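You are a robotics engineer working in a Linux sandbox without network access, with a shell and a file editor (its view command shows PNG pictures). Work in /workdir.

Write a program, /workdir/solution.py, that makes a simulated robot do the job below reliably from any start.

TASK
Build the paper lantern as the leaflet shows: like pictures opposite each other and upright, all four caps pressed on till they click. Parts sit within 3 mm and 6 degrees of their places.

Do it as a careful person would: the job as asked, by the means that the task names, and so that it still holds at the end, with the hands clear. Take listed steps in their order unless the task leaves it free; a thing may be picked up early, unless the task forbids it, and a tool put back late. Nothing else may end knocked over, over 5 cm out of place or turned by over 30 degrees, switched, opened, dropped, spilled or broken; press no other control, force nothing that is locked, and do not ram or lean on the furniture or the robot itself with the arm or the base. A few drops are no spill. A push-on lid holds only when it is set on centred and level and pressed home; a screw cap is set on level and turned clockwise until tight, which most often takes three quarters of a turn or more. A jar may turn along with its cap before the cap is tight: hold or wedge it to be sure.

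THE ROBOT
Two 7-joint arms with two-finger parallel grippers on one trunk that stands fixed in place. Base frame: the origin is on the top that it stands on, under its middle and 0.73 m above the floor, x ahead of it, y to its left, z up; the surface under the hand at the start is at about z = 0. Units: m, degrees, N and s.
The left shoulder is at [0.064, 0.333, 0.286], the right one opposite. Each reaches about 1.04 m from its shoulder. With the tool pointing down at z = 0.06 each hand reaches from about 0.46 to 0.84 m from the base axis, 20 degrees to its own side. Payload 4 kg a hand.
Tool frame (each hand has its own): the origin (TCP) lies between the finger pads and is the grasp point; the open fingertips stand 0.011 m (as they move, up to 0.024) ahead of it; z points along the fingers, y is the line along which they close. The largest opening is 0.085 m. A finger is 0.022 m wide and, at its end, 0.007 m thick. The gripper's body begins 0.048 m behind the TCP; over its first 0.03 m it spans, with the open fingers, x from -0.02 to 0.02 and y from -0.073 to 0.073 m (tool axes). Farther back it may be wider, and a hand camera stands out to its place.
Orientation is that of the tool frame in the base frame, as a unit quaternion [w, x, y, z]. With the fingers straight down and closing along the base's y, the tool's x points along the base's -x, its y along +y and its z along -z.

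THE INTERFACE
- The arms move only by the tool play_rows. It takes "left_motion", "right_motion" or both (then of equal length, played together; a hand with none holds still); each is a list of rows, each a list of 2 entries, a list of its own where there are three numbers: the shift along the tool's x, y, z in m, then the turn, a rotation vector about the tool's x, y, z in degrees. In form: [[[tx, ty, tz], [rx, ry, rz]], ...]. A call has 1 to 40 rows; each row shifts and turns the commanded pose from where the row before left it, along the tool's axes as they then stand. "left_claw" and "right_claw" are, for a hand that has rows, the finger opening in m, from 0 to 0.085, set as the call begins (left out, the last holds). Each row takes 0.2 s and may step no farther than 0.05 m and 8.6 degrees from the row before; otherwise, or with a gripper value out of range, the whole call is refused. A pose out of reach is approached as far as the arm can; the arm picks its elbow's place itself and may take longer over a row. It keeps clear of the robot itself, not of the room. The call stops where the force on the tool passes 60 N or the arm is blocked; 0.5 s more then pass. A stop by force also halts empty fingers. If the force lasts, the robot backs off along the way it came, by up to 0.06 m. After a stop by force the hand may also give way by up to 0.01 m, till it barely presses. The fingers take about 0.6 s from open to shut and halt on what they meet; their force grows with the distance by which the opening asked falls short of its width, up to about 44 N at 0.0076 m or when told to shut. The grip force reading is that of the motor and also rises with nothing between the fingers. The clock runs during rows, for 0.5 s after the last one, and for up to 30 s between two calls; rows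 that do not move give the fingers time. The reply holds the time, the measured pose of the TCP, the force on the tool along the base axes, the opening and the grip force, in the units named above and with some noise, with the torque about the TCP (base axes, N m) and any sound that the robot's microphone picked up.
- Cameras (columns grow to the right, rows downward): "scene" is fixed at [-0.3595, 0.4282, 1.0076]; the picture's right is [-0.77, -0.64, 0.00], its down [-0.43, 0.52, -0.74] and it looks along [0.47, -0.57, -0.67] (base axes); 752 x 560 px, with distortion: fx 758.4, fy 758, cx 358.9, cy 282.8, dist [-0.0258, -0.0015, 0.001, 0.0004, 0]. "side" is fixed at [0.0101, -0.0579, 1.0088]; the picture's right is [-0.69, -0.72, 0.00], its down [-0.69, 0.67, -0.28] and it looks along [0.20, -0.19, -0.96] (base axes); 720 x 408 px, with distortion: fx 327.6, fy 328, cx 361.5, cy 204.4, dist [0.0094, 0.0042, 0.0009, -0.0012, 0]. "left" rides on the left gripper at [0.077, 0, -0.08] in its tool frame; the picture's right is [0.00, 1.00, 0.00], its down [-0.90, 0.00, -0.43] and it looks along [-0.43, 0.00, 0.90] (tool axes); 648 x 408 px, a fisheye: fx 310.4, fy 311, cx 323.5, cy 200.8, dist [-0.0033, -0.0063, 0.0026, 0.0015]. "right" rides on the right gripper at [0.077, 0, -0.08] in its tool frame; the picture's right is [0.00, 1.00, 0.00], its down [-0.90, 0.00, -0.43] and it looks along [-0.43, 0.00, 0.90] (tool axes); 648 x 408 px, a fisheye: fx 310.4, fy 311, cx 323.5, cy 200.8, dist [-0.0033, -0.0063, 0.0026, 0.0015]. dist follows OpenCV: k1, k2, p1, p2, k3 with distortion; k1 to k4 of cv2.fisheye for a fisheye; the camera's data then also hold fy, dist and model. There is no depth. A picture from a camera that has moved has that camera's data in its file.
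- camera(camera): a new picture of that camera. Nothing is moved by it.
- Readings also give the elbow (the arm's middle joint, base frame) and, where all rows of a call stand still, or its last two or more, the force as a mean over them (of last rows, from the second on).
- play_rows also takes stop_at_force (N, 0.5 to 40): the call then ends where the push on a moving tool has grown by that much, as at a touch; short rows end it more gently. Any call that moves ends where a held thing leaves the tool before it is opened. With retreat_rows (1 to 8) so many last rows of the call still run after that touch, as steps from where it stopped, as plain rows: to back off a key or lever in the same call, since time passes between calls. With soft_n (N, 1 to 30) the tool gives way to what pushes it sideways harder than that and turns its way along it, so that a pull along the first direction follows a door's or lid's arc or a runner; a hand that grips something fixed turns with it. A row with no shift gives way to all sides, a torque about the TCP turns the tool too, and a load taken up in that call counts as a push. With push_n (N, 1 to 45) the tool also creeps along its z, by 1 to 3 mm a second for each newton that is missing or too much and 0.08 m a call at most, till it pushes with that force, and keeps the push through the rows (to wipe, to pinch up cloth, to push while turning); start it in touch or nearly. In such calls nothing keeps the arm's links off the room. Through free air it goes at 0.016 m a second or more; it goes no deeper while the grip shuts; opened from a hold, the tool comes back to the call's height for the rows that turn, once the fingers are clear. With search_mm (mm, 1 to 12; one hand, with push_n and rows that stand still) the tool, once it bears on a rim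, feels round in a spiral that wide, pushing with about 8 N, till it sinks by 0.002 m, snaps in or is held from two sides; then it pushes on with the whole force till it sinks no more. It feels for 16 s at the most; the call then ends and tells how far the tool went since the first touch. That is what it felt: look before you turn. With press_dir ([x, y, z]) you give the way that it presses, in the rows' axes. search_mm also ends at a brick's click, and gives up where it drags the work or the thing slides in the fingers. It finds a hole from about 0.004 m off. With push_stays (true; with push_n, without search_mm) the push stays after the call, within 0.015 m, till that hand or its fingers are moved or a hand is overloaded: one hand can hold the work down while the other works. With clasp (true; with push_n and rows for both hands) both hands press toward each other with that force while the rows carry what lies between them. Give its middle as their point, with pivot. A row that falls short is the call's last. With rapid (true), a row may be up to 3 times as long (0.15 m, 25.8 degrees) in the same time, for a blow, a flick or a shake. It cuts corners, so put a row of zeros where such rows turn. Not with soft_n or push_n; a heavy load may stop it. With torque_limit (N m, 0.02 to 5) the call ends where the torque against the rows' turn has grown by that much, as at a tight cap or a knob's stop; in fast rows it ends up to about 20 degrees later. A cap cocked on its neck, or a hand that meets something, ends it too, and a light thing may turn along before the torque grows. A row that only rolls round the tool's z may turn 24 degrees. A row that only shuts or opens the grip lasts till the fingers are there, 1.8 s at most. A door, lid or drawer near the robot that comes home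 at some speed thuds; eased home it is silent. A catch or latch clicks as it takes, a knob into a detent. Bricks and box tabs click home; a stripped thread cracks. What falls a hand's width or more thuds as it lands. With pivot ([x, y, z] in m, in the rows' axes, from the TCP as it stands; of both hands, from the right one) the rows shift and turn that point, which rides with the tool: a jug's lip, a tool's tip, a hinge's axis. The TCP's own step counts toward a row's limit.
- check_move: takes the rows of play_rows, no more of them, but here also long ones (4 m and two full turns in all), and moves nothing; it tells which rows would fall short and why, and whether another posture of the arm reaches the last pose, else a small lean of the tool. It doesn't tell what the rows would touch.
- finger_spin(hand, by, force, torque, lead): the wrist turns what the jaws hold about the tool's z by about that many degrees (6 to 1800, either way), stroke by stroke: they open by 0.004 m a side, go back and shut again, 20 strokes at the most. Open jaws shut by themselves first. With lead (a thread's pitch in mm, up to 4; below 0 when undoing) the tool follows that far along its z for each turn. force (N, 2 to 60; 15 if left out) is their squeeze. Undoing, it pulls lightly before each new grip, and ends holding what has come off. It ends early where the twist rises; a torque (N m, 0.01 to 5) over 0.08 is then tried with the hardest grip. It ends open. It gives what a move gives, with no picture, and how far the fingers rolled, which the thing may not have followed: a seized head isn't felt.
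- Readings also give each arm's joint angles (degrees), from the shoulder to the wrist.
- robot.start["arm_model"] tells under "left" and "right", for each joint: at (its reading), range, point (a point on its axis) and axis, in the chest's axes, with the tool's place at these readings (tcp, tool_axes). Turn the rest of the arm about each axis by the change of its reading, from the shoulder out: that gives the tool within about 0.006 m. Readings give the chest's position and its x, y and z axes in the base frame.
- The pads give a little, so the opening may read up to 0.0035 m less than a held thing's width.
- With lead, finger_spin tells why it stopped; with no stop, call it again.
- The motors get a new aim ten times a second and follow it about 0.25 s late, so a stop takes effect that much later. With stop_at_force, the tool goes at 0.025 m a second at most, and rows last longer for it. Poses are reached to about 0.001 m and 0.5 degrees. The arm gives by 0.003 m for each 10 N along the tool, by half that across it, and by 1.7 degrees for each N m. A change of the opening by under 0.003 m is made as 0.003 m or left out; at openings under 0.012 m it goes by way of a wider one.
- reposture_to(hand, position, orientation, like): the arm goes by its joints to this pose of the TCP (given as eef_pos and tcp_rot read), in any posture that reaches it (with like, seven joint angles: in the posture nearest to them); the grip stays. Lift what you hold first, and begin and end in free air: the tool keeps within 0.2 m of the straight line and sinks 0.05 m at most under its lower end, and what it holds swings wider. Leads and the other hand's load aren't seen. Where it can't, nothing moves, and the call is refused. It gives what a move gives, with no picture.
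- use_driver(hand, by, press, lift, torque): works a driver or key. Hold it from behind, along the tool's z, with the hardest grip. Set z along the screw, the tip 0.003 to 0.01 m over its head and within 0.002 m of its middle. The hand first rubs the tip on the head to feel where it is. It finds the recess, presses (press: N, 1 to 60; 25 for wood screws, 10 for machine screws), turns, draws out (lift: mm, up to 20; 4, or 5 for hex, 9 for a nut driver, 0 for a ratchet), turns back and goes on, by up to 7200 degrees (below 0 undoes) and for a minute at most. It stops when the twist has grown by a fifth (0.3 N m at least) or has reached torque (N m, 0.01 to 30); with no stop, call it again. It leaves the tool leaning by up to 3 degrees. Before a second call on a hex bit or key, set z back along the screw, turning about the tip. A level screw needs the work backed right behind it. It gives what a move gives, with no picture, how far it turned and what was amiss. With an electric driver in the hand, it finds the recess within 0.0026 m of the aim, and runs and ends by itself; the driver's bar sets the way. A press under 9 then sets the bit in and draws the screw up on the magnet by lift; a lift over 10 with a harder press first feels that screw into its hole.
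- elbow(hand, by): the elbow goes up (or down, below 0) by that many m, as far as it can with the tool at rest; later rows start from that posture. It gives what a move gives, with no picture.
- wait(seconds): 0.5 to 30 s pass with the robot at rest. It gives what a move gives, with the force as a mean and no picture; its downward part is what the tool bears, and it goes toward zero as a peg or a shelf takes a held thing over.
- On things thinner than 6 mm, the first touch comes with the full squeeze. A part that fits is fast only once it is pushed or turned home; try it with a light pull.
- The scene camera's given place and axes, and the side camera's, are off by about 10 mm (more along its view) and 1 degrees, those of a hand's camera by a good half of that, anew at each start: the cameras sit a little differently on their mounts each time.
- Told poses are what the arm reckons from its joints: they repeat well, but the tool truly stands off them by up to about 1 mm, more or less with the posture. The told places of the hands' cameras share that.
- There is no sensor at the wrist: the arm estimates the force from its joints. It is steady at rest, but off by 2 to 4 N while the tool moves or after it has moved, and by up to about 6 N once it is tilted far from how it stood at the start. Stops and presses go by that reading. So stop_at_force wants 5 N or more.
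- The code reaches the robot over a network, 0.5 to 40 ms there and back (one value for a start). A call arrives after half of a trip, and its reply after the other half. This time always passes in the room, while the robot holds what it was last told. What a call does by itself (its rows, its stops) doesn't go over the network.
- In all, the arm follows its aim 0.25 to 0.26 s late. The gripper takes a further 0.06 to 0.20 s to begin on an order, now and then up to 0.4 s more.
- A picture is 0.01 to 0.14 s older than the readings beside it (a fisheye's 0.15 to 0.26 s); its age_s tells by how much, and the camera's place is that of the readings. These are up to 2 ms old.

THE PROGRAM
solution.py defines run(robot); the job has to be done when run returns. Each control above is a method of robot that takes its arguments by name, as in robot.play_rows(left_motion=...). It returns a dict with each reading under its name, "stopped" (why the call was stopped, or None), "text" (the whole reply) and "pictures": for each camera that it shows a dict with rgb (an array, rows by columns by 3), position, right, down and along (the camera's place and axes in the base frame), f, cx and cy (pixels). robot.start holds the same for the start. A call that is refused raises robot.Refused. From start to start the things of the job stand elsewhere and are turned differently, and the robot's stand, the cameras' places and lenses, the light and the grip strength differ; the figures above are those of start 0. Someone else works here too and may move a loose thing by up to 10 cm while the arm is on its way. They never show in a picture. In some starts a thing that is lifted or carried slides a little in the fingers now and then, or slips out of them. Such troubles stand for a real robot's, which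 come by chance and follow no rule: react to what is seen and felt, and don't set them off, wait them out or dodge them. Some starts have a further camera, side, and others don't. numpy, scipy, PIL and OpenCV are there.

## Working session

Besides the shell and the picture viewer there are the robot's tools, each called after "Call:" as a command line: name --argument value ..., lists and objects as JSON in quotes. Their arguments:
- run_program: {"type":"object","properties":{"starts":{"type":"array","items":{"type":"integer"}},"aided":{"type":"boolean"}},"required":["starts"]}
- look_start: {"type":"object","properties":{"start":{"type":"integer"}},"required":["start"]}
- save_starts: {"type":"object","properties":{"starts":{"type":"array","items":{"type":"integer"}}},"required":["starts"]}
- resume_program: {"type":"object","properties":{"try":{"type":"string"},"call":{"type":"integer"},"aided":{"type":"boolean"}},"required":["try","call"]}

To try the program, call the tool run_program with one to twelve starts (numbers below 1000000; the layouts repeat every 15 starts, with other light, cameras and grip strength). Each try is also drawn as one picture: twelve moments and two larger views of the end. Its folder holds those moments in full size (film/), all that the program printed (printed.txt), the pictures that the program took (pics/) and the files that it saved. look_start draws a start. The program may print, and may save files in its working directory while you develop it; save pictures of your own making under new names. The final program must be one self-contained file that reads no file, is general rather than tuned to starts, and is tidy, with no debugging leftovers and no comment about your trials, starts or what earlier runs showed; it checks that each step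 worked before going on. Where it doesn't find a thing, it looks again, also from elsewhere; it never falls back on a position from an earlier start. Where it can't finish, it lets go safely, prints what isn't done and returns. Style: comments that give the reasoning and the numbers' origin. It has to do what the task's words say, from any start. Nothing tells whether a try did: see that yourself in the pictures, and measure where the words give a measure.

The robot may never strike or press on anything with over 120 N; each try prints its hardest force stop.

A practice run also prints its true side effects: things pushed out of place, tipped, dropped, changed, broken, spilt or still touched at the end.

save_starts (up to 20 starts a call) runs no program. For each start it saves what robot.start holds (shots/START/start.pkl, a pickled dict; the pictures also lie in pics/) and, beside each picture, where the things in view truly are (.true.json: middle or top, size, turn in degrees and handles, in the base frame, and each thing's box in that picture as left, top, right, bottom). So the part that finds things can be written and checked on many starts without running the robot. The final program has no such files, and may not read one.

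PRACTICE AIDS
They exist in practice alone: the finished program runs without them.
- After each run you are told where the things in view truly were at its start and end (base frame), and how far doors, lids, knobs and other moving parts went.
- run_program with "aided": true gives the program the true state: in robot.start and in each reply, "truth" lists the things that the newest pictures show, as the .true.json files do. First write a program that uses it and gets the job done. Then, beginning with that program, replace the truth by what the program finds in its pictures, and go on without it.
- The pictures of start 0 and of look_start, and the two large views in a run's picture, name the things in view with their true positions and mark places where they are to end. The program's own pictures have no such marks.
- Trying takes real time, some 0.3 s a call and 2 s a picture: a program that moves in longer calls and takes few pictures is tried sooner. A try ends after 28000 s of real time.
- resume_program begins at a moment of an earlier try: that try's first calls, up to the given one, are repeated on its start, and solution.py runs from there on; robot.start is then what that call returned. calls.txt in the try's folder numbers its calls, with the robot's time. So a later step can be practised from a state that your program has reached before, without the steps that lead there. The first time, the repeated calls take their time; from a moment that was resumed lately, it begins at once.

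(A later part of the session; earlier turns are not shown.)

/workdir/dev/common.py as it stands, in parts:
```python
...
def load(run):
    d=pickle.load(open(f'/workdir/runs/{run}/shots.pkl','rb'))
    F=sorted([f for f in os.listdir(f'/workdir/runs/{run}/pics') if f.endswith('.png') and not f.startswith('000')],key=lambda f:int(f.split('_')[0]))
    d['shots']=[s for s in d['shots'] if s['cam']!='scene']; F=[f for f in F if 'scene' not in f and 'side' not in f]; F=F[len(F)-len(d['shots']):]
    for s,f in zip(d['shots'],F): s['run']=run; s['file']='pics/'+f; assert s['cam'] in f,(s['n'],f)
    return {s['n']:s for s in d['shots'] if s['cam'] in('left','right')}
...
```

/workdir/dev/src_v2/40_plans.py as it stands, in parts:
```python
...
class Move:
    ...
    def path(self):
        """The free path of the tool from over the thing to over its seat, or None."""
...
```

```bash
cd /workdir && grep -v "^END\|^ *$" runs/062_start0/printed.txt | cut -c1-200 | head -120
```

```text
CASE 034_start0 147
    [19] find panel(1) 0.92 by [  1.   22.7 -55.3] 179.3 err [ 1.2 -0.4 -0.3] -0.1 t90 fir
    [19] find panel(1) 0.05 by [-23.3   0.8  49.3] 174.0 err [-22.1   0.4  49. ] -10.8 t90 fir
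    [19] find panel(1) 0.28 by [ 5.9  0.  -7.2] 39.4 err [-16.2   0.4  41.8] 0.3 t90 fir
    [19] find panel(1) 0.03 by [19.4 17.  20.2] 99.5 err [ 3.2 17.5 62. ] -4.0 t90 fir
    [19] find panel(1) 0.26 by [  4.7   0.5 -15.8] 45.6 err [ 7.9 17.9 46.2] 3.9 t90 fir
    [19] find panel(1) 0.05 by [ 13.7 -26.3 -13. ] 138.8 err [16.9 -8.9 49. ] -35.7 t90 fir
    [19] find panel(1) 0.09 by [ -6.5   8.2 -10.5] 31.8 err [10.4 -0.7 38.5] -39.5 t90 fir
    [19] find panel(1) 0.10 by [33.5 17.2 13. ] 156.2 err [50.5  8.3 62. ] 89.7 t90 fir
    [19] find panel(1) 0.08 by [8.6 5.2 2.4] 10.8 err [59.  13.5 64.4] -90.0 t90 fir
    [19] find panel(1) 0.21 by [-208.6 -197.8   -0. ] 12.4 err [44.9 12.5 -6. ] -9.7 t2 fir
    [19] find panel(1) 0.21 by [ 0.4 -0.3 21.1] 16.4 err [45.3 12.2 15.1] -7.9 t2 fir
    [19] find panel(1) 0.09 by [ -3.4 -13.3 -15.1] 17.6 err [41.9 -1.1  0. ] 0.7 t2 fir
    [19] find panel(1) 0.04 by [ 15.8  24.7 -19. ] 90.3 err [-32.3  27.6 -19. ] 84.4 t2 toadstool
    [19] find panel(1) 0.04 by [-5.7  6.2 25.8] 20.1 err [-38.   33.8   6.8] 76.8 t2 toadstool
    [19] find panel(1) 0.05 by [-3.8 24.2 13. ] 90.1 err [-36.1  51.8  -6. ] -12.2 t2 toadstool
    [19] find panel(1) 0.06 by [-0.2 -5.3 15.5] 26.0 err [-36.3  46.5   9.5] -12.2 t2 toadstool
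    [19] find panel(1) 0.03 by [ 19.5 -51.6 -62.3] 110.3 err [-16.5   0.3 -68.3] -84.3 t2 toadstool
    [19] find panel(1) 0.41 by [ 1.1  0.7 24.6] 6.1 err [-15.4   0.9 -43.7] 89.8 t2 toadstool
    [19] find panel(1) 0.02 by [271.7 -94.8  24.7] 89.2 err [256.3 -93.9 -19. ] -90.0 t2 toadstool
    [19] find panel(1) 0.13 by [-9.6  0.4 91.8] 16.3 err [246.7 -93.5  72.8] -88.5 t2 toadstool
    [19] find panel(1) 0.01 by [-217.3  260.9  -78.8] 91.6 err [-83.6 -38.5  62. ] -87.8 t90 fir
    [19] find panel(1) 0.03 by [10.7 -5.  13.1] 45.6 err [-72.9 -43.5  75.1] 79.8 t90 fir
    [40] confirm panel(1) 0.80 by [-0.1  0.3 -0. ] 0.0 err [ 1.1 -0.1 -0.3] -0.1 t90 fir
    [40] review panel rack(4) 0.78 by [1.5 0.7 0. ] 0.5 err [0.9 0.8 0. ] 0.2 t0 
    [40] review panel(1) 0.90 by [-0.4  0.3  0. ] 0.7 err [ 2.   0.3 -0. ] -0.4 t2 toadstool
    [40] review panel(1) 0.83 by [ 0.4  0.2 -0. ] 0.4 err [ 2.1  0.2 -0. ] -0.8 t2 fir
CLASP 0.104 0.11 [-10  10] [-30  20] [0.451 0.221 0.   ] tilt -90.00000000001556
  [53] t=318.3 elbow  ['right hand out of reach, approached as far as the arm can: row 1'] [0.3544, 0.2693, 0.1669] F [0.6, 0.8, -1.0] 0.0 36.1
    [62] stand_up panel(1) 0.89 by [-1.1 -0.2 -0. ] 0.1 err [-0.  -0.3 -0.3] 0.1 t90 fir
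   [63] move stand_up gap 5.0 leans [-10  10] z 0.145 F 0.4 2.4 slack 10.4
   [64] move stand_up gap 5.0 leans [-10  10] z 0.018 F -0.4 0.3 slack 9.4
   [88] move squeeze gap 3.5 leans [-10  10] z 0.003 F 0.8 9.5 slack 10.0
   [89] move squeeze gap 2.0 leans [-10  10] z 0.003 F 1.2 8.5 slack 7.5
   [90] move squeeze gap 0.5 leans [-10  10] z 0.003 F 1.0 8.3 slack 4.3
   [91] move squeeze gap -1.0 leans [-10  10] z 0.003 F 0.6 10.0 slack 0.9
   [92] move squeeze gap -2.5 leans [-10  10] z 0.003 F 2.3 9.6 slack -0.1
   [93] move squeeze gap -4.0 leans [-10  10] z 0.003 F 3.5 9.0 slack -0.1
   [94] move squeeze gap -5.5 leans [-10  10] z 0.003 F 6.6 8.4 slack -0.1
   [95] move squeeze gap -7.0 leans [-10  10] z 0.003 F 9.0 8.5 slack -0.1
   [96] move stand_up gap -7.0 leans [-10  10] z 0.145 F 9.4 0.1 slack -0.4
   [97] move stand_up gap -7.0 leans [-10  10] z 0.145 F 9.8 0.6 slack -0.4
   [98] move stand_up gap -7.0 leans [-30  20] z 0.145 F 7.7 0.7 slack -0.6
   [99] move stand_up gap -7.0 leans [-10  10] z 0.145 F 9.6 0.3 slack -0.4
    [101] look panel(1) 0.86 by [ -1.    3.9 126.6] 19.2 err [1.  0.6 1.3] 0.2 t71 fir
   tilt -70.8
   [102] move stand_up gap -7.0 leans [-30  20] z 0.145 F 8.5 0.1 slack -0.5
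   [103] move stand_up gap -7.0 leans [-10  10] z 0.145 F 9.0 0.9 slack -0.5
    [105] look panel(1) 0.77 by [  0.8   8.1 -14.2] 21.3 err [2.7 0.7 2. ] -0.3 t50 fir
   tilt -49.5
   [106] move stand_up gap -7.0 leans [-30  20] z 0.145 F 9.5 1.7 slack -0.8
   [107] move stand_up gap -7.0 leans [-10  10] z 0.145 F 8.3 1.5 slack -0.7
    [109] look panel(1) 0.93 by [  0.3  13.6 -10.8] 22.0 err [2.  0.3 1.3] -0.1 t28 fir
   tilt -27.5
   [110] move stand_up gap -7.0 leans [-10  10] z 0.106 F 7.9 2.1 slack -0.4
   [111] move stand_up gap -7.0 leans [-10  10] z 0.104 F 8.1 0.8 slack -0.3
   [112] move stand_up gap -7.0 leans [-10  10] z 0.103 F 8.3 0.0 slack -0.1
   [113] move stand_up gap -7.0 leans [-10  10] z 0.101 F 8.4 3.8 slack -0.3
   [114] move stand_up gap -7.0 leans [-10  10] z 0.100 F 9.0 5.0 slack -0.3
   [115] move stand_up gap -7.0 leans [-10  10] z 0.098 F 7.6 5.7 slack -0.4
   [116] move stand_up gap -7.0 leans [-10  10] z 0.097 F 7.9 5.9 slack -0.3
   [117] move stand_up gap -7.0 leans [-10  10] z 0.095 F 8.7 6.7 slack -0.3
   [118] move stand_up gap -7.0 leans [-10  10] z 0.094 F 8.4 8.5 slack -0.0
   [119] move stand_up gap -7.0 leans [-10  10] z 0.106 F 8.9 1.0 slack -0.3
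    [121] look panel(1) 0.04 by [  1.6 -51.4 -40.5] 7.3 err [ 2.6  5.8 -2.2] 0.9 t32 fir
   [122] move stand_up gap 8.0 leans [-10  10] z 0.106 F 0.2 -1.2 slack 16.0
   [123] move stand_up gap 8.0 leans [-10  10] z 0.145 F 0.4 -0.3 slack 16.0
   [124] move stand_up gap 35.0 leans [-10  10] z 0.145 F -0.2 1.1 slack 70.6
   truth err [ -1.4 -26.2  60.8] 2.9 t90 fir
Going on after this: the panel is not between the hands
    [144] review panel(1) 0.03 by [ 0.7 -0.   0. ] 0.1 err [ -0.8 -26.2  60.8] 3.0 t90 fir
    [144] review panel(1) 0.89 by [-0.4  0.5  0. ] 0.3 err [1.5 0.8 0. ] -0.3 t2 toadstool
    [144] find panel(1) 0.92 by [  1.2  27.5 -61.1] 69.7 err [ 0.4  1.4 -0.3] 0.0 t90 fir
    [144] find panel(1) 0.03 by [19.4 -3.2 49.3] 179.4 err [19.9 -1.8 49. ] -0.2 t90 fir
    [144] find panel(1) 0.39 by [ -1.2  -6.7 -11.3] 37.8 err [18.7 -8.6 37.7] 0.6 t90 fir
    [144] find panel(1) 0.03 by [-166.6 -175.3    0. ] 5.5 err [-30.7  28.8 -19. ] -87.4 t2 toadstool
    [144] find panel(1) 0.03 by [-1.6 -2.4 28. ] 6.8 err [-32.3  26.4   9. ] -86.3 t2 toadstool
    [144] find panel(1) 0.14 by [-10.6 -12.3  13. ] 175.6 err [-41.3  16.5  -6. ] 0.3 t2 toadstool
    [144] find panel(1) 0.08 by [-2.1 17.  25.5] 10.0 err [-43.4  33.5  19.5] 1.5 t2 toadstool
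    [144] find panel(1) 0.27 by [ -2.2 -30.9 -19.5] 10.0 err [44.4 -1.4  0. ] 0.2 t2 fir
    [144] find panel(1) 0.02 by [168.  198.7  -6. ] 171.2 err [ 6.4 -4.7 62. ] -81.0 t90 fir
    [144] find panel(1) 0.17 by [ -0.2  -3.2 -13.6] 44.6 err [ 6.2 -7.9 48.4] 90.0 t90 fir
    [144] find panel(1) 0.05 by [-158.8 -170.   -13. ] 171.2 err [-36.4  31.3 -19. ] 85.7 t2 toadstool
    [144] find panel(1) 0.04 by [-13.5   4.8  31.9] 10.6 err [40.1 32.  12.9] 76.7 t2 fir
    [144] find panel(1) 0.02 by [ 0.8 30.3  0. ] 180.0 err [-35.6  61.6 -19. ] -4.5 t2 toadstool
    [144] find panel(1) 0.03 by [-1.7 -2.9 33.2] 44.1 err [-37.3  58.6  14.2] -5.5 t2 toadstool
    [144] find panel(1) 0.00 by [ 18.1 -35.  -49.3] 91.3 err [-17.5  26.6 -68.3] 78.5 t2 toadstool
    [144] find panel(1) 0.15 by [ 3.8 -0.8 38.4] 28.3 err [-13.7  25.8 -29.9] 86.7 t2 toadstool
    [144] find panel(1) 0.01 by [145.5 255.2  23.9] 172.1 err [15.8 75.1 62. ] 4.5 t90 fir
    [144] find panel(1) 0.04 by [5.3 4.8 0.3] 20.4 err [21.2 79.9 62.3] 0.2 t90 fir
    [144] find panel(1) 0.01 by [48.3 14.9  0. ] 178.6 err [64.1 89.9 62. ] 3.1 t90 fir
    [144] find panel(1) 0.01 by [-5.7 -5.4 12.1] 47.1 err [58.5 84.6 74.1] 16.7 t90 fir
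    [161] confirm panel(1) 0.75 by [ 0.4 -0.8  0. ] 0.0 err [ 0.8  0.6 -0.3] 0.1 t90 fir
    [161] confirm panel(1) 0.81 by [0.4 0.1 1.7] 0.4 err [1.2 0.7 1.4] 0.2 t90 fir
CLASP 0.104 0.11 [-10  10] [-30  20] [0.453 0.222 0.   ] tilt -90.00000006140931
  [172] t=471.4 elbow  ['right hand out of reach, approached as far as the arm can: row 1'] [0.3605, 0.2743, 0.1659] F [0.0, 0.8, 1.3] 0.0 35.3
    [181] stand_up panel(1) 0.72 by [-1.4  0.2  0. ] 0.5 err [-0.6  0.8 -0.3] 0.6 t90 fir
   [182] move stand_up gap 5.0 leans [-10  10] z 0.145 F -1.0 -1.2 slack 10.0
   [183] move stand_up gap 5.0 leans [-10  10] z 0.018 F -1.0 0.3 slack 11.3
   [206] move squeeze gap 3.5 leans [-10  10] z 0.003 F 1.2 8.1 slack 9.4
   [207] move squeeze gap 2.0 leans [-10  10] z 0.003 F 2.0 7.0 slack 6.8
   [208] move squeeze gap 0.5 leans [-10  10] z 0.003 F 1.3 7.1 slack 4.2
   [209] move squeeze gap -1.0 leans [-10  10] z 0.003 F 1.4 8.5 slack 0.6
   [210] move squeeze gap -2.5 leans [-10  10] z 0.003 F 3.4 6.3 slack -0.5
   [211] move squeeze gap -4.0 leans [-10  10] z 0.003 F 5.7 6.0 slack -0.7
   [212] move squeeze gap -5.5 leans [-10  10] z 0.003 F 7.1 7.9 slack -0.7
   [213] move stand_up gap -5.5 leans [-10  10] z 0.145 F 6.9 -0.4 slack -0.4
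   [214] move stand_up gap -5.5 leans [-10  10] z 0.145 F 6.6 0.3 slack -0.7
   [215] move stand_up gap -5.5 leans [-30  20] z 0.145 F 7.3 2.3 slack -0.7
   [216] move stand_up gap -5.5 leans [-10  10] z 0.145 F 7.2 1.9 slack -0.6
    [218] look panel(1) 0.91 by [  0.7   4.  124.8] 21.3 err [1.1 1.8 1.5] -0.1 t69 fir
   tilt -68.7
   [219] move stand_up gap -5.5 leans [-30  20] z 0.145 F 6.0 2.7 slack -0.7
   [220] move stand_up gap -5.5 leans [-10  10] z 0.145 F 6.1 1.0 slack -0.5
    [222] look panel(1) 0.90 by [  0.5   9.  -14. ] 21.6 err [1.6 0.8 2.4] 0.3 t48 fir
   tilt -47.1
   [223] move stand_up gap -5.5 leans [-30  20] z 0.145 F 6.6 0.4 slack -0.8
   [224] move stand_up gap -5.5 leans [-10  10] z 0.145 F 6.0 1.9 slack -0.7
    [226] look panel(1) 0.93 by [ 0.9 12.2 -9.7] 19.5 err [1.5 1.  2.8] 0.3 t28 fir
   tilt -27.6
```

```bash
cd /workdir && grep -v "^END\|^ *$\|find panel" runs/062_start0/printed.txt | cut -c1-160 | sed -n '76,200p' | grep -v "move squeeze"; sed -n '/^109 /,/^124 /p' runs/062_start0/log.txt | cut -c1-200; grep "^11[0-9] " runs/062_start0/log.txt | cut -c1-170
```

```text
   [224] move stand_up gap -5.5 leans [-10  10] z 0.145 F 6.0 1.9 slack -0.7
    [226] look panel(1) 0.93 by [ 0.9 12.2 -9.7] 19.5 err [1.5 1.  2.8] 0.3 t28 fir
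   tilt -27.6
   [227] move stand_up gap -5.5 leans [-10  10] z 0.105 F 6.8 0.2 slack -0.6
   [228] move stand_up gap -5.5 leans [-10  10] z 0.104 F 6.7 0.4 slack -0.8
   [229] move stand_up gap -5.5 leans [-10  10] z 0.102 F 5.7 1.5 slack -0.7
   [230] move stand_up gap -5.5 leans [-10  10] z 0.101 F 6.5 2.5 slack -0.5
   [231] move stand_up gap -5.5 leans [-10  10] z 0.099 F 6.0 5.4 slack -0.5
   [232] move stand_up gap -5.5 leans [-10  10] z 0.112 F 6.2 -1.0 slack -0.2
    [234] look panel(1) 0.05 by [ -1.5 -49.9 -34.4] 9.2 err [2.  6.1 1.3] 0.1 t29 fir
   [235] move stand_up gap 8.0 leans [-10  10] z 0.112 F -0.7 -1.4 slack 16.1
   [236] move stand_up gap 8.0 leans [-10  10] z 0.147 F -1.5 -2.8 slack 16.2
   [237] move stand_up gap 35.0 leans [-10  10] z 0.147 F 0.3 3.5 slack 71.1
   truth err [ -0.  -36.9  66.3] 0.1 t90 fir
Going on after this: the panel is not between the hands
    [258] review panel(1) 0.05 by [-0.  -3.9 -0. ] 0.0 err [ -0.  -40.8  66.3] 0.1 t90 fir
    [258] review panel(1) 0.88 by [-0.3 -0.1  0. ] 0.3 err [1.3 0.7 0. ] -0.3 t2 toadstool
    [275] confirm panel(1) 0.74 by [0.1 0.3 0. ] 0.0 err [ 0.8  0.5 -0.3] -0.1 t90 fir
    [275] confirm panel(1) 0.78 by [ 0.5 -0.1  2.1] 0.2 err [1.2 0.4 1.8] 0.1 t90 fir
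CLASP 0.104 0.11 [-10  10] [-30  20] [0.453 0.235 0.   ] tilt -90.00000021156691
  [285] t=617.6 elbow  ['right hand out of reach, approached as far as the arm can: row 1'] [0.5239, 0.0852, 0.2247] F [0.8, 0.9, 0.3] 0.0 35.4
    [295] stand_up panel(1) 0.74 by [-1.2  0.2 -0. ] 0.4 err [-0.4  0.8 -0.3] 0.3 t90 fir
   [296] move stand_up gap 5.0 leans [-10  10] z 0.145 F 0.5 -0.5 slack 10.2
   [297] move stand_up gap 5.0 leans [-10  10] z 0.018 F 0.2 1.0 slack 9.9
   [329] move stand_up gap -7.0 leans [-10  10] z 0.145 F 9.8 -1.0 slack -0.3
   [330] move stand_up gap -7.0 leans [-10  10] z 0.145 F 9.5 -1.0 slack -0.7
   [331] move stand_up gap -7.0 leans [-30  20] z 0.145 F 8.1 1.5 slack -0.5
   [332] move stand_up gap -7.0 leans [-10  10] z 0.145 F 8.8 -1.0 slack -0.3
    [334] look panel(1) 0.90 by [  0.3   4.  126.7] 19.2 err [0.9 1.7 2.4] -0.2 t71 fir
   tilt -70.9
   [335] move stand_up gap -7.0 leans [-30  20] z 0.145 F 8.8 0.1 slack -0.6
   [336] move stand_up gap -7.0 leans [-10  10] z 0.145 F 8.6 1.8 slack -0.6
    [338] look panel(1) 0.89 by [  1.    8.3 -14.9] 21.9 err [0.9 1.  2.5] 0.5 t49 fir
   tilt -49.0
   [339] move stand_up gap -7.0 leans [-30  20] z 0.145 F 7.9 -0.6 slack -1.0
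   [340] move stand_up gap -7.0 leans [-10  10] z 0.145 F 9.1 0.5 slack -0.5
    [342] look panel(1) 0.93 by [  0.2  13.7 -10.9] 21.7 err [2.1 0.7 2.7] -0.3 t28 fir
   tilt -27.2
   [343] move stand_up gap -7.0 leans [-10  10] z 0.106 F 8.6 1.9 slack -0.4
   [344] move stand_up gap -7.0 leans [-10  10] z 0.104 F 9.2 2.5 slack -0.6
   [345] move stand_up gap -7.0 leans [-10  10] z 0.103 F 9.4 4.4 slack -0.3
   [346] move stand_up gap -7.0 leans [-10  10] z 0.101 F 9.9 5.6 slack -0.3
   [347] move stand_up gap -7.0 leans [-10  10] z 0.100 F 8.3 7.6 slack -0.3
   [348] move stand_up gap -7.0 leans [-10  10] z 0.112 F 9.5 1.8 slack -0.5
    [350] look panel(1) 0.05 by [ -1.2 -50.5 -34.4] 9.1 err [1.9 6.2 0.3] 1.0 t29 fir
   [351] move stand_up gap 8.0 leans [-10  10] z 0.112 F -0.1 1.6 slack 15.3
   [352] move stand_up gap 8.0 leans [-10  10] z 0.147 F 0.5 1.0 slack 14.7
   [353] move stand_up gap 35.0 leans [-10  10] z 0.147 F 0.3 -0.7 slack 70.2
   truth err [  5.9 -28.8  66.3] -2.0 t90 fir
Going on after this: the panel is not between the hands
    [373] review panel(1) 0.03 by [-0.3  0.1 -0. ] 0.0 err [  5.6 -28.6  66.3] -2.0 t90 fir
    [373] review panel(1) 0.87 by [-0.   0.1  0. ] 0.2 err [1.2 0.8 0. ] -0.3 t2 toadstool
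    [390] confirm panel(1) 0.74 by [ 0.1 -0.   0. ] 0.0 err [ 0.8  0.5 -0.3] 0.1 t90 fir
    [390] confirm panel(1) 0.74 by [0.6 0.1 1.8] 0.2 err [1.3 0.6 1.5] 0.2 t90 fir
CLASP 0.104 0.11 [-10  10] [-30  20] [0.448 0.24  0.   ] tilt -90.00000019468061
  [399] t=762.3 play_rows stopped in row 12 (right hand): the force on the tool passed ['stops so far: 1, the hardest at 70 N'] [0.5666, -0.0926, 0.2854] F [0.7
   truth err [ 0.8  0.5 -0.3] 0.1 t90 fir
Going on after this: the right hand did not arrive: stopped in row 12 (right hand): the force on the tool passed its limit at 70 N (the readings are from after 
  [401] t=764.7 play_rows  ['stops so far: 1, the hardest at 70 N'] [0.4061, 0.347, 0.451] F [1.3, -0.4, -1.5] 0.0 35.3
  [402] t=769.1 reposture_to  ['stops so far: 1, the hardest at 70 N'] [0.1493, 0.6647, 0.4499] F [1.1, 0.7, 0.9] 0.0 35.3
  [403] t=771.1 elbow  ['right hand out of reach, approached as far as the arm can: row 1', 'stops so far: 1, the hardest at 70 N'] [0.5682, -0.0965, 0.2866] F 
  [405] t=773.6 play_rows  ['stops so far: 1, the hardest at 70 N'] [0.5733, -0.09, 0.3042] F [0.8, 1.1, -0.9] 0.0848 0.2
  [406] t=775.9 play_rows  ['stops so far: 1, the hardest at 70 N'] [0.4363, -0.0918, 0.2284] F [0.8, -0.8, 0.9] 0.0848 0.1
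  [407] t=776.6 play_rows  ['stops so far: 1, the hardest at 70 N'] [0.4366, -0.092, 0.2283] F [1.0, -0.8, 0.9] 0.0848 0.0
  [410] t=779.6 play_rows  ['stops so far: 1, the hardest at 70 N'] [0.5254, -0.0754, 0.3164] F [0.5, 0.0, 1.1] 0.0848 0.2
  [411] t=782.3 play_rows  ['stops so far: 1, the hardest at 70 N'] [0.5677, -0.048, 0.2649] F [0.0, 0.8, 1.0] 0.0848 0.0
  [412] t=783.0 play_rows  ['stops so far: 1, the hardest at 70 N'] [0.5677, -0.048, 0.2651] F [0.1, 0.8, 1.0] 0.0848 0.0
  [415] t=785.5 play_rows  ['stops so far: 1, the hardest at 70 N'] [0.5897, -0.1186, 0.2487] F [4.6, -0.6, 6.5] 0.0857 1.9
  [416] t=787.6 play_rows  ['stops so far: 1, the hardest at 70 N'] [0.6128, -0.1709, 0.2537] F [-0.8, -1.1, 4.0] 0.0851 2.0
  [417] t=788.3 play_rows  ['stops so far: 1, the hardest at 70 N'] [0.6128, -0.1709, 0.2537] F [-0.8, -0.8, 3.5] 0.0851 2.2
Going on after this: every way with the panel has failed once
CLASP 0.104 0.11 [-10  10] [-30  20] [0.448 0.24  0.   ] tilt -90.00000019468061
  [420] t=791.3 play_rows  ['stops so far: 1, the hardest at 70 N'] [0.4059, -0.2962, 0.4561] F [2.3, 0.7, 0.2] 0.0848 0.1
  [421] t=794.7 reposture_to  ['stops so far: 1, the hardest at 70 N'] [0.3461, -0.525, 0.4504] F [0.9, 0.3, 0.6] 0.0848 0.0
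  [422] t=797.2 reposture_to  ['stops so far: 1, the hardest at 70 N'] [0.1495, -0.6641, 0.45] F [1.0, 0.8, 0.0] 0.0848 0.0
  [424] t=800.1 play_rows  ['stops so far: 1, the hardest at 70 N'] [0.4448, 0.5599, 0.2997] F [-0.8, -0.6, 0.5] 0.0 35.0
  [425] t=802.2 play_rows  ['stops so far: 1, the hardest at 70 N'] [0.5468, 0.3, 0.1669] F [-0.4, -0.6, 0.7] 0.0 35.5
  [426] t=803.6 play_rows  ['stops so far: 1, the hardest at 70 N'] [0.5462, 0.2986, 0.167] F [0.8, -0.1, -0.3] 0.0 35.1
  [427] t=804.4 play_rows  ['stops so far: 1, the hardest at 70 N'] [0.5454, 0.2986, 0.1675] F [-1.0, -0.7, 0.5] 0.0 35.9
  [428] t=805.1 play_rows  ['stops so far: 1, the hardest at 70 N'] [0.5459, 0.2986, 0.1673] F [0.3, -0.9, 1.4] 0.0 35.5
  [429] t=805.8 play_rows  ['stops so far: 1, the hardest at 70 N'] [0.5456, 0.2985, 0.1663] F [0.3, -0.9, -0.4] 0.0 35.3
  [431] t=809.6 play_rows  ['stops so far: 1, the hardest at 70 N'] [0.261, -0.3362, 0.4021] F [1.2, 0.4, 1.5] 0.0 35.6
  [432] t=812.8 play_rows  ['stops so far: 1, the hardest at 70 N'] [0.4226, -0.0936, 0.2775] F [1.5, 0.2, 0.5] 0.0 35.5
  [433] t=815.9 play_rows  ['stops so far: 1, the hardest at 70 N'] [0.3499, 0.2906, 0.1695] F [1.4, 0.9, 1.3] 0.0 35.3
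  [434] t=817.8 elbow  ['right hand out of reach, approached as far as the arm can: row 1', 'stops so far: 1, the hardest at 70 N'] [0.3504, 0.2902, 0.17] F [1.
  [435] t=818.5 play_rows  ['stops so far: 1, the hardest at 70 N'] [0.3494, 0.2913, 0.1675] F [1.7, 0.8, 1.9] 0.0 35.4
  [436] t=819.2 play_rows  ['stops so far: 1, the hardest at 70 N'] [0.3495, 0.2896, 0.1668] F [1.8, 0.9, 1.9] 0.0 35.3
  [437] t=819.9 play_rows  ['stops so far: 1, the hardest at 70 N'] [0.3502, 0.2905, 0.1671] F [1.7, 0.7, 1.9] 0.0 34.5
  [438] t=820.6 play_rows  ['stops so far: 1, the hardest at 70 N'] [0.3498, 0.2905, 0.1673] F [1.4, 0.2, 2.1] 0.0 35.8
  [440] t=821.3 play_rows  ['stops so far: 1, the hardest at 70 N'] [0.5457, 0.2986, 0.1663] F [0.3, -0.5, -1.6] 0.0 35.2
  [442] t=822.1 play_rows  ['stops so far: 1, the hardest at 70 N'] [0.3498, 0.2906, 0.1672] F [1.4, 0.3, 2.2] 0.0 35.3
    [443] stand_up panel(1) 0.72 by [-1.1  0.1  0. ] 0.2 err [-0.4  0.6 -0.3] 0.4 t90 fir
  [444] t=824.8 play_rows  ['stops so far: 1, the hardest at 70 N'] [0.5154, 0.2987, 0.1666] F [1.4, -0.7, 1.1] 0.0 35.3
   [444] move stand_up gap 5.0 leans [-10  10] z 0.145 F 0.9 1.9 slack 9.9
  [445] t=828.9 play_rows  ['stops so far: 1, the hardest at 70 N'] [0.5135, 0.299, 0.0397] F [1.6, -0.2, 1.0] 0.0 35.1
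   [445] move stand_up gap 5.0 leans [-10  10] z 0.018 F 0.3 2.0 slack 9.1
  [446] t=829.6 play_rows  ['stops so far: 1, the hardest at 70 N'] [0.514, 0.2988, 0.033] F [2.2, -1.5, 1.8] 0.0 35.5
  [447] t=830.3 play_rows  ['stops so far: 1, the hardest at 70 N'] [0.5144, 0.2988, 0.0322] F [0.5, 0.1, 1.9] 0.0 35.2
  [448] t=831.0 play_rows  ['stops so far: 1, the hardest at 70 N'] [0.5143, 0.2989, 0.033] F [0.3, -2.0, 1.1] 0.0 35.5
  [449] t=831.7 play_rows  ['stops so far: 1, the hardest at 70 N'] [0.5144, 0.2989, 0.0331] F [0.4, -2.0, 1.1] 0.0 35.5
  [450] t=832.8 play_rows  ['stops so far: 1, the hardest at 70 N'] [0.5146, 0.299, 0.0314] F [-0.6, -0.7, -0.1] 0.0 35.4
  [451] t=833.9 play_rows  ['stops so far: 1, the hardest at 70 N'] [0.5145, 0.2991, 0.0303] F [0.5, -0.6, -0.1] 0.0 35.8
  [452] t=835.0 play_rows  ['stops so far: 1, the hardest at 70 N'] [0.5143, 0.2991, 0.0292] F [2.4, 0.1, 0.8] 0.0 35.0
  [453] t=836.2 play_rows  ['stops so far: 1, the hardest at 70 N'] [0.5148, 0.2989, 0.0275] F [-0.2, 0.7, 1.0] 0.0 35.0
  [454] t=837.3 play_rows  ['stops so far: 1, the hardest at 70 N'] [0.5142, 0.2998, 0.0262] F [0.3, -0.3, 1.0] 0.0 35.2
  [455] t=838.4 play_rows  ['stops so far: 1, the hardest at 70 N'] [0.5146, 0.2994, 0.0249] F [0.6, 0.0, -0.1] 0.0 35.0
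  [456] t=839.5 play_rows  ['stops so far: 1, the hardest at 70 N'] [0.515, 0.2994, 0.0246] F [3.0, 0.1, 2.6] 0.0 35.6
  [457] t=840.6 play_rows  ['stops so far: 1, the hardest at 70 N'] [0.515, 0.2994, 0.0246] F [1.2, 0.3, 7.7] 0.0 35.4
  [458] t=841.3 play_rows  ['stops so far: 1, the hardest at 70 N'] [0.3779, 0.2903, 0.0326] F [1.2, 1.1, 1.8] 0.0 35.0
  [459] t=842.0 play_rows  ['stops so far: 1, the hardest at 70 N'] [0.3788, 0.2903, 0.0333] F [0.2, 1.3, 2.0] 0.0 35.2
  [460] t=842.7 play_rows  ['stops so far: 1, the hardest at 70 N'] [0.3783, 0.29, 0.0323] F [0.9, 1.2, 2.3] 0.0 35.0
  [461] t=843.4 play_rows  ['stops so far: 1, the hardest at 70 N'] [0.3787, 0.2911, 0.033] F [0.5, 0.6, 1.8] 0.0 35.1
  [462] t=844.5 play_rows  ['stops so far: 1, the hardest at 70 N'] [0.3781, 0.2906, 0.0316] F [0.8, 0.8, 1.0] 0.0 35.5
  [463] t=845.6 play_rows  ['stops so far: 1, the hardest at 70 N'] [0.3783, 0.2906, 0.0302] F [1.3, 0.7, 1.2] 0.0 34.8
  [464] t=846.8 play_rows  ['stops so far: 1, the hardest at 70 N'] [0.3783, 0.2904, 0.028] F [0.8, 0.7, 1.4] 0.0 35.2
  [465] t=847.9 play_rows  ['stops so far: 1, the hardest at 70 N'] [0.3784, 0.2905, 0.0272] F [0.9, 0.9, 1.3] 0.0 35.1
  [466] t=849.0 play_rows  ['stops so far: 1, the hardest at 70 N'] [0.3785, 0.2904, 0.0261] F [0.8, 1.0, 1.1] 0.0 35.9
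110 383.3 l move<g<stand_up<_standing<choose 7 [-0.  -2.7 39.6]  -> [0.511, 0.2773, 0.1289] lean 10.0 yaw 0.8 F [7.7, -2.2, 1.3] op 0.0 34.1 q [20, 33, 29, 103, -33, 53, 
111 384.4 l move<g<stand_up<_standing<choose 3 [ 0.  -0.3  1.5]  -> [0.511, 0.2768, 0.1271] lean 9.9 yaw 0.8 F [8.5, -0.6, 0.0] op 0.0 33.9 q [20, 33, 29, 103, -33, 52, 2
112 385.5 l move<g<stand_up<_standing<choose 3 [ 0.  -0.3  1.5]  -> [0.5109, 0.2777, 0.1254] lean 9.9 yaw 0.8 F [9.1, -1.4, -0.7] op 0.0 33.9 q [20, 33, 29, 103, -33, 52,
113 386.6 l move<g<stand_up<_standing<choose 3 [-0.  -0.3  1.5]  -> [0.5113, 0.2772, 0.1243] lean 9.9 yaw 0.8 F [9.2, -0.6, 2.7] op 0.0 34.0 q [20, 33, 29, 103, -33, 52, 
114 387.7 l move<g<stand_up<_standing<choose 3 [-0.  -0.3  1.5]  -> [0.5111, 0.2778, 0.1235] lean 9.9 yaw 0.8 F [10.3, 0.2, 3.1] op 0.0 34.1 q [19, 33, 29, 103, -33, 52, 
115 388.8 l move<g<stand_up<_standing<choose 3 [ 0.  -0.3  1.5]  -> [0.5117, 0.2776, 0.122] lean 9.9 yaw 0.8 F [8.3, 0.5, 3.0] op 0.0 34.0 q [19, 33, 29, 103, -33, 52, 27
116 389.9 l move<g<stand_up<_standing<choose 3 [ 0.  -0.3  1.5]  -> [0.5116, 0.2787, 0.1208] lean 9.9 yaw 0.8 F [8.5, 0.5, 2.7] op 0.0 33.9 q [19, 33, 29, 103, -33, 52, 2
117 391.1 l move<g<stand_up<_standing<choose 3 [ 0.  -0.3  1.5]  -> [0.5116, 0.2781, 0.1198] lean 9.9 yaw 0.8 F [10.0, 0.8, 2.8] op 0.0 33.5 q [19, 34, 29, 103, -33, 51, 
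118 392.2 l move<g<stand_up<_standing<choose 3 [ 0.  -0.3  1.5]  -> [0.5115, 0.2789, 0.1183] lean 9.9 yaw 0.8 F [9.0, 0.3, 4.2] op 0.0 34.0 q [19, 34, 29, 104, -33, 51, 2
119 394.5 l move<g<stand_up<_standing<choose 9 [ 0.  52.2 -3.4]  -> [0.5117, 0.2269, 0.1291] lean 10.0 yaw 0.8 F [9.3, 0.2, 0.9] op 0.0 34.1 q [26, 33, 30, 102, -33, 52, 
```

```bash
cd /workdir && awk '$1>=391 && $1<=404' runs/062_start0/log.txt | cut -c1-260; echo; awk '$1>=44 && $1<=58' runs/062_start0/log.txt | cut -c1-220; python - <<'EOF'
import sys; sys.path.insert(0,'dev')
import pickle,numpy as np
S=pickle.load(open('runs/062_start0/shots.pkl','rb'))['shots']
s=[x for x in S if x['n']<395][-1]
for t in s['things']:
    if t[0] in('leaflet','paper box'): print(t[0],t[1].round(3))
for s in S:
    for x in s['truth'] or []:
        if 'leaflet' in x['name'] and s['n']<460: print(s['n'],x['centre'],x['yaw'])
EOF
```

```text
392 752.5 l command<travel<go 7 [126.   68.6 -10.5] 0.0 -> [0.5459, 0.2986, 0.1678] lean 9.9 yaw 0.1 F [0.0, -0.5, -0.4] op 0.0 35.8 q [6, 32, 14, 91, -20, 60, 16] 
393 753.3 l command<straight<settle 1 [-0.2 -0.2  0.7]  -> [0.5461, 0.2988, 0.1665] lean 10.0 yaw 0.2 F [1.1, -0.9, 0.2] op 0.0 35.5 q [6, 32, 14, 91, -20, 60, 16] 
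394 754.0 l command<straight<settle 1 [-0.4  0.3 -0.6]  -> [0.546, 0.2988, 0.1681] lean 10.0 yaw 0.2 F [-1.0, 0.4, 2.7] op 0.0 35.7 q [6, 32, 14, 92, -20, 59, 16] 
395 754.7 l command<straight<settle 1 [-0.4 -0.   1. ]  -> [0.5447, 0.2991, 0.1664] lean 9.9 yaw 0.2 F [-1.5, -0.6, 0.6] op 0.0 35.0 q [6, 32, 14, 92, -20, 60, 16] 
396 755.4 l command<straight<settle 1 [ 0.9  0.6 -0.6]  -> [0.5457, 0.2982, 0.1666] lean 10.3 yaw 0.1 F [0.3, 0.0, 0.6] op 0.0 35.4 q [6, 32, 14, 92, -20, 60, 16] 
398 759.4 r command<travel<go 13 [ 250.3 -317.1  102.7] 0.0 -> [0.5032, -0.4907, 0.354] lean 2.3 yaw 27.5 F [0.0, 1.8, 0.3] op 0.0 34.9 q [-38, 25, -27, 69, 9, 89, 40] 
399 762.3 r command<travel<go 12 [ 442.3 -101.7  143.1] 0.0 -> [0.5666, -0.0926, 0.2854] lean 3.8 yaw 112.2 F [0.7, 2.6, 1.5] op 0.0 36.2 q [3, 41, -44, 62, 25, 84, 71] stopped in row 12 (right hand): the force on the tool passed its limit at 70 N (the reading
401 764.7 l command<travel<rise 9 [-141.3   -4.2 -286. ]  -> [0.4061, 0.347, 0.451] lean 0.3 yaw -6.5 F [1.3, -0.4, -1.5] op 0.0 35.3 q [10, 5, 15, 75, -2, 100, 11] 
402 769.1 l command<reposture<park<go<aim_at 0   -> [0.1493, 0.6647, 0.4499] lean 0.0 yaw 74.8 F [1.1, 0.7, 0.9] op 0.0 35.3 q [-68, 5, 8, 75, -1, 100, 1] 
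403 771.1 r command<lift_elbow<travel<go<aim_at 0   -> [0.5682, -0.0965, 0.2866] lean 3.7 yaw 111.7 F [0.1, 2.0, 2.1] op 0.0 34.9 q [19, 34, -7, 63, 1, 81, 86] 

44 301.7 l command<straight<settle 1 [-0.6 -0.5  0.4]  -> [0.5483, 0.2821, 0.1678] lean 9.9 yaw 0.8 F [-1.6, -0.8, -0.4] op 0.0 35.3 q [20, 34, 32, 92, -31, 63, 22] 
45 302.4 l command<straight<settle 1 [0.  0.6 0.8]  -> [0.5474, 0.2813, 0.1663] lean 10.1 yaw 0.8 F [0.8, 0.8, -0.3] op 0.0 34.9 q [19, 34, 32, 92, -31, 64, 23] 
46 303.1 l command<straight<settle 1 [ 0.9  0.1 -0.8]  -> [0.5494, 0.2807, 0.1681] lean 9.9 yaw 1.2 F [0.5, -0.3, 0.4] op 0.0 35.1 q [20, 34, 32, 92, -31, 63, 22] 
47 303.8 l command<straight<settle 1 [-1.1 -0.8  0.9]  -> [0.5481, 0.2813, 0.1667] lean 9.9 yaw 1.1 F [1.1, -0.9, -0.5] op 0.0 35.7 q [20, 34, 32, 92, -31, 63, 22] 
49 307.6 r command<travel<go 12 [  99.9 -278.1   75.8] 0.0 -> [0.3763, -0.4819, 0.3725] lean 0.8 yaw 20.0 F [1.3, 1.5, -0.1] op 0.0 35.6 q [-44, 6, -21, 89, 3, 86, 43] 
50 310.6 r command<travel<go 12 [ 255.8 -138.9   70.1] 0.0 -> [0.368, -0.1955, 0.2974] lean 1.6 yaw 115.0 F [1.3, 1.5, -0.2] op 0.0 35.8 q [-20, 9, -51, 102, 9, 72, 81] 
51 313.5 r command<travel<go 12 [199.9  68.6  50.3] 0.0 -> [0.2125, -0.0151, 0.2418] lean 1.6 yaw -168.1 F [0.3, 0.3, 0.6] op 0.0 35.6 q [13, 21, -68, 108, 24, 65, 102] 
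52 316.5 r command<travel<go 12 [-147.7  261.9  101.5] 0.0 -> [0.3537, 0.27, 0.1667] lean 9.9 yaw -179.1 F [0.5, 1.2, 0.2] op 0.0 35.2 q [44, 57, -48, 56, 38, 71, 99] 
53 318.3 r command<lift_elbow<travel<go<stand_up 0   -> [0.3544, 0.2693, 0.1669] lean 9.9 yaw -179.2 F [0.6, 0.8, -1.0] op 0.0 36.1 q [53, 51, -20, 56, 12, 66, 112] 
54 319.1 r command<straight<settle 1 [ 1.9  1.1 -0. ]  -> [0.3521, 0.2709, 0.1668] lean 9.9 yaw -179.2 F [0.8, 0.7, -0.8] op 0.0 35.1 q [54, 51, -20, 56, 12, 66, 112] 
55 319.8 r command<straight<settle 1 [-0.4 -0.5 -0.4]  -> [0.3524, 0.2708, 0.1671] lean 9.9 yaw -179.2 F [0.9, 0.6, -0.7] op 0.0 35.1 q [54, 51, -20, 56, 12, 66, 112] 
56 320.5 r command<straight<settle 1 [-0.1 -0.4 -0.1]  -> [0.3531, 0.2699, 0.1665] lean 10.6 yaw -178.7 F [0.8, 0.7, -0.4] op 0.0 35.1 q [54, 50, -18, 58, 10, 64, 113] 
57 321.2 r command<straight<settle 1 [ 0.6  0.6 -0.5]  -> [0.3524, 0.2707, 0.168] lean 9.9 yaw -179.2 F [0.8, 1.0, 0.4] op 0.0 35.1 q [54, 51, -18, 56, 10, 66, 113] 
leaflet [[ 0.105 -0.994  0.     0.53 ]
 [ 0.994  0.105  0.    -0.308]
 [ 0.     0.     1.     0.   ]
 [ 0.     0.     0.     1.   ]]
paper box [[ 0.192 -0.981  0.     0.553]
 [ 0.981  0.192  0.    -0.785]
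 [ 0.     0.     1.    -0.   ]
 [ 0.     0.     0.     1.   ]]
408 [0.5, -0.162, 0.133] -90.0
413 [0.5, -0.162, 0.133] -90.0
418 [0.515, -0.145, 0.14] -167.0
```

View /workdir/runs/062_start0/film.png

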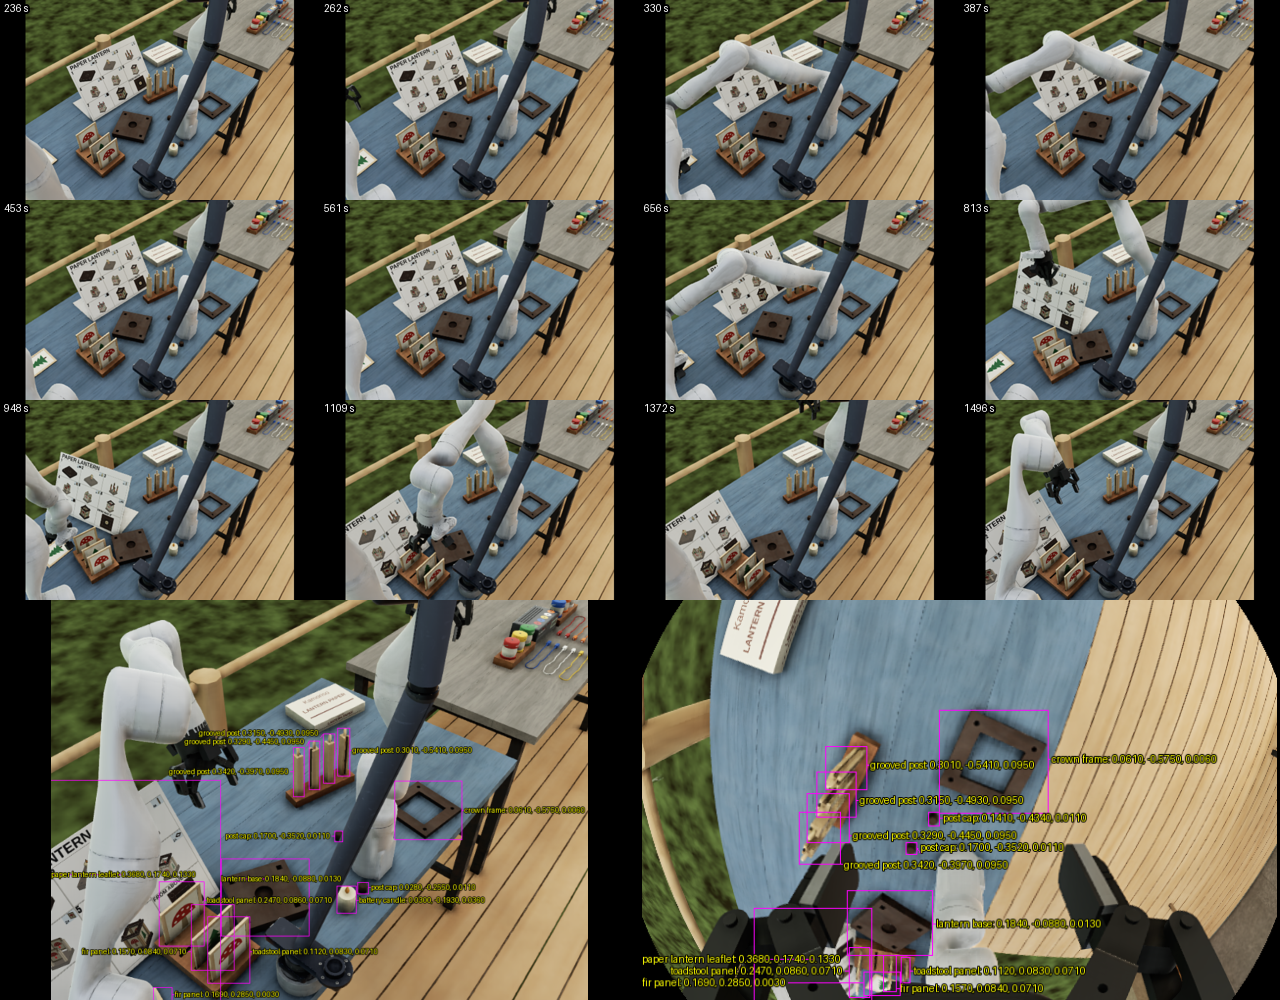

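```bash
cd /workdir && python - <<'EOF'
import pickle,numpy as np,glob,os
for r in sorted(glob.glob('runs/0[3-5]*')):
    f=r+'/shots.pkl'
    if not os.path.exists(f): continue
    S=pickle.load(open(f,'rb'))['shots']
    if not S: continue
    L=[t for t in S[-1]['things'] if t[0]=='leaflet']
    T=[x for s in S for x in s['truth'] or [] if 'leaflet' in x['name']]
    if L:
        y=np.degrees(np.arctan2(L[0][1][1,0],L[0][1][0,0]))
        print(r[5:],int(r.split('start')[1])%15,round(y),T[0]['yaw'] if T else None,end=' | ')
EOF
```

```text
030_start1001 11 140 140.0 | 030_start1002 12 -32 -32.0 | 030_start51 6 92 92.0 | 030_start60 0 84 -96.0 | 030_start62 2 37 37.0 | 030_start64 4 -90 -90.0 | 030_start65 5 36 36.0 | 030_start67 7 -89 -89.0 | 031_start1002 12 -32 -32.0 | 032_start2000 5 36 36.0 | 032_start2001 6 92 92.0 | 032_start2002 7 -89 -89.0 | 032_start2003 8 -97 -97.0 | 032_start2004 9 89 89.0 | 032_start2005 10 -96 -96.0 | 032_start2006 11 140 140.0 | 032_start2007 12 -32 -32.0 | 033_start3 3 86 None | 034_start0 0 84 -96.0 | 035_start0 0 84 None | 038_start0 0 84 None | 039_start2008 13 89 89.0 | 039_start2009 14 87 87.0 | 039_start2010 0 84 -96.0 | 039_start2011 1 -85 -86.0 | 039_start2012 2 37 37.0 | 039_start2013 3 86 86.0 | 039_start2018 8 -97 -97.0 | 039_start2020 10 -96 -96.0 | 049_start1008 3 86 86.0 | 049_start1009 4 -91 -90.0 | 049_start1014 9 89 89.0 | 053_start2014 4 -90 -90.0 | 053_start2015 5 36 36.0 | 053_start2016 6 92 92.0 | 053_start2017 7 -90 -89.0 | 053_start2019 9 88 89.0 | 053_start2021 11 140 140.0 | 053_start2022 12 -32 -32.0 | 053_start2025 0 -96 -96.0 | 054_start0 0 84 None | 055_start0 0 84 None | 056_start0 0 84 None | 057_start3000 0 -96 -96.0 | 057_start3001 1 -85 -86.0 | 057_start3002 2 37 37.0 | 057_start3003 3 86 86.0 | 057_start3004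 4 -91 -90.0 | 057_start3005 5 36 36.0 | 057_start3006 6 92 92.0 | 057_start3007 7 -89 -89.0 | 059_start0 0 84 None | 
```

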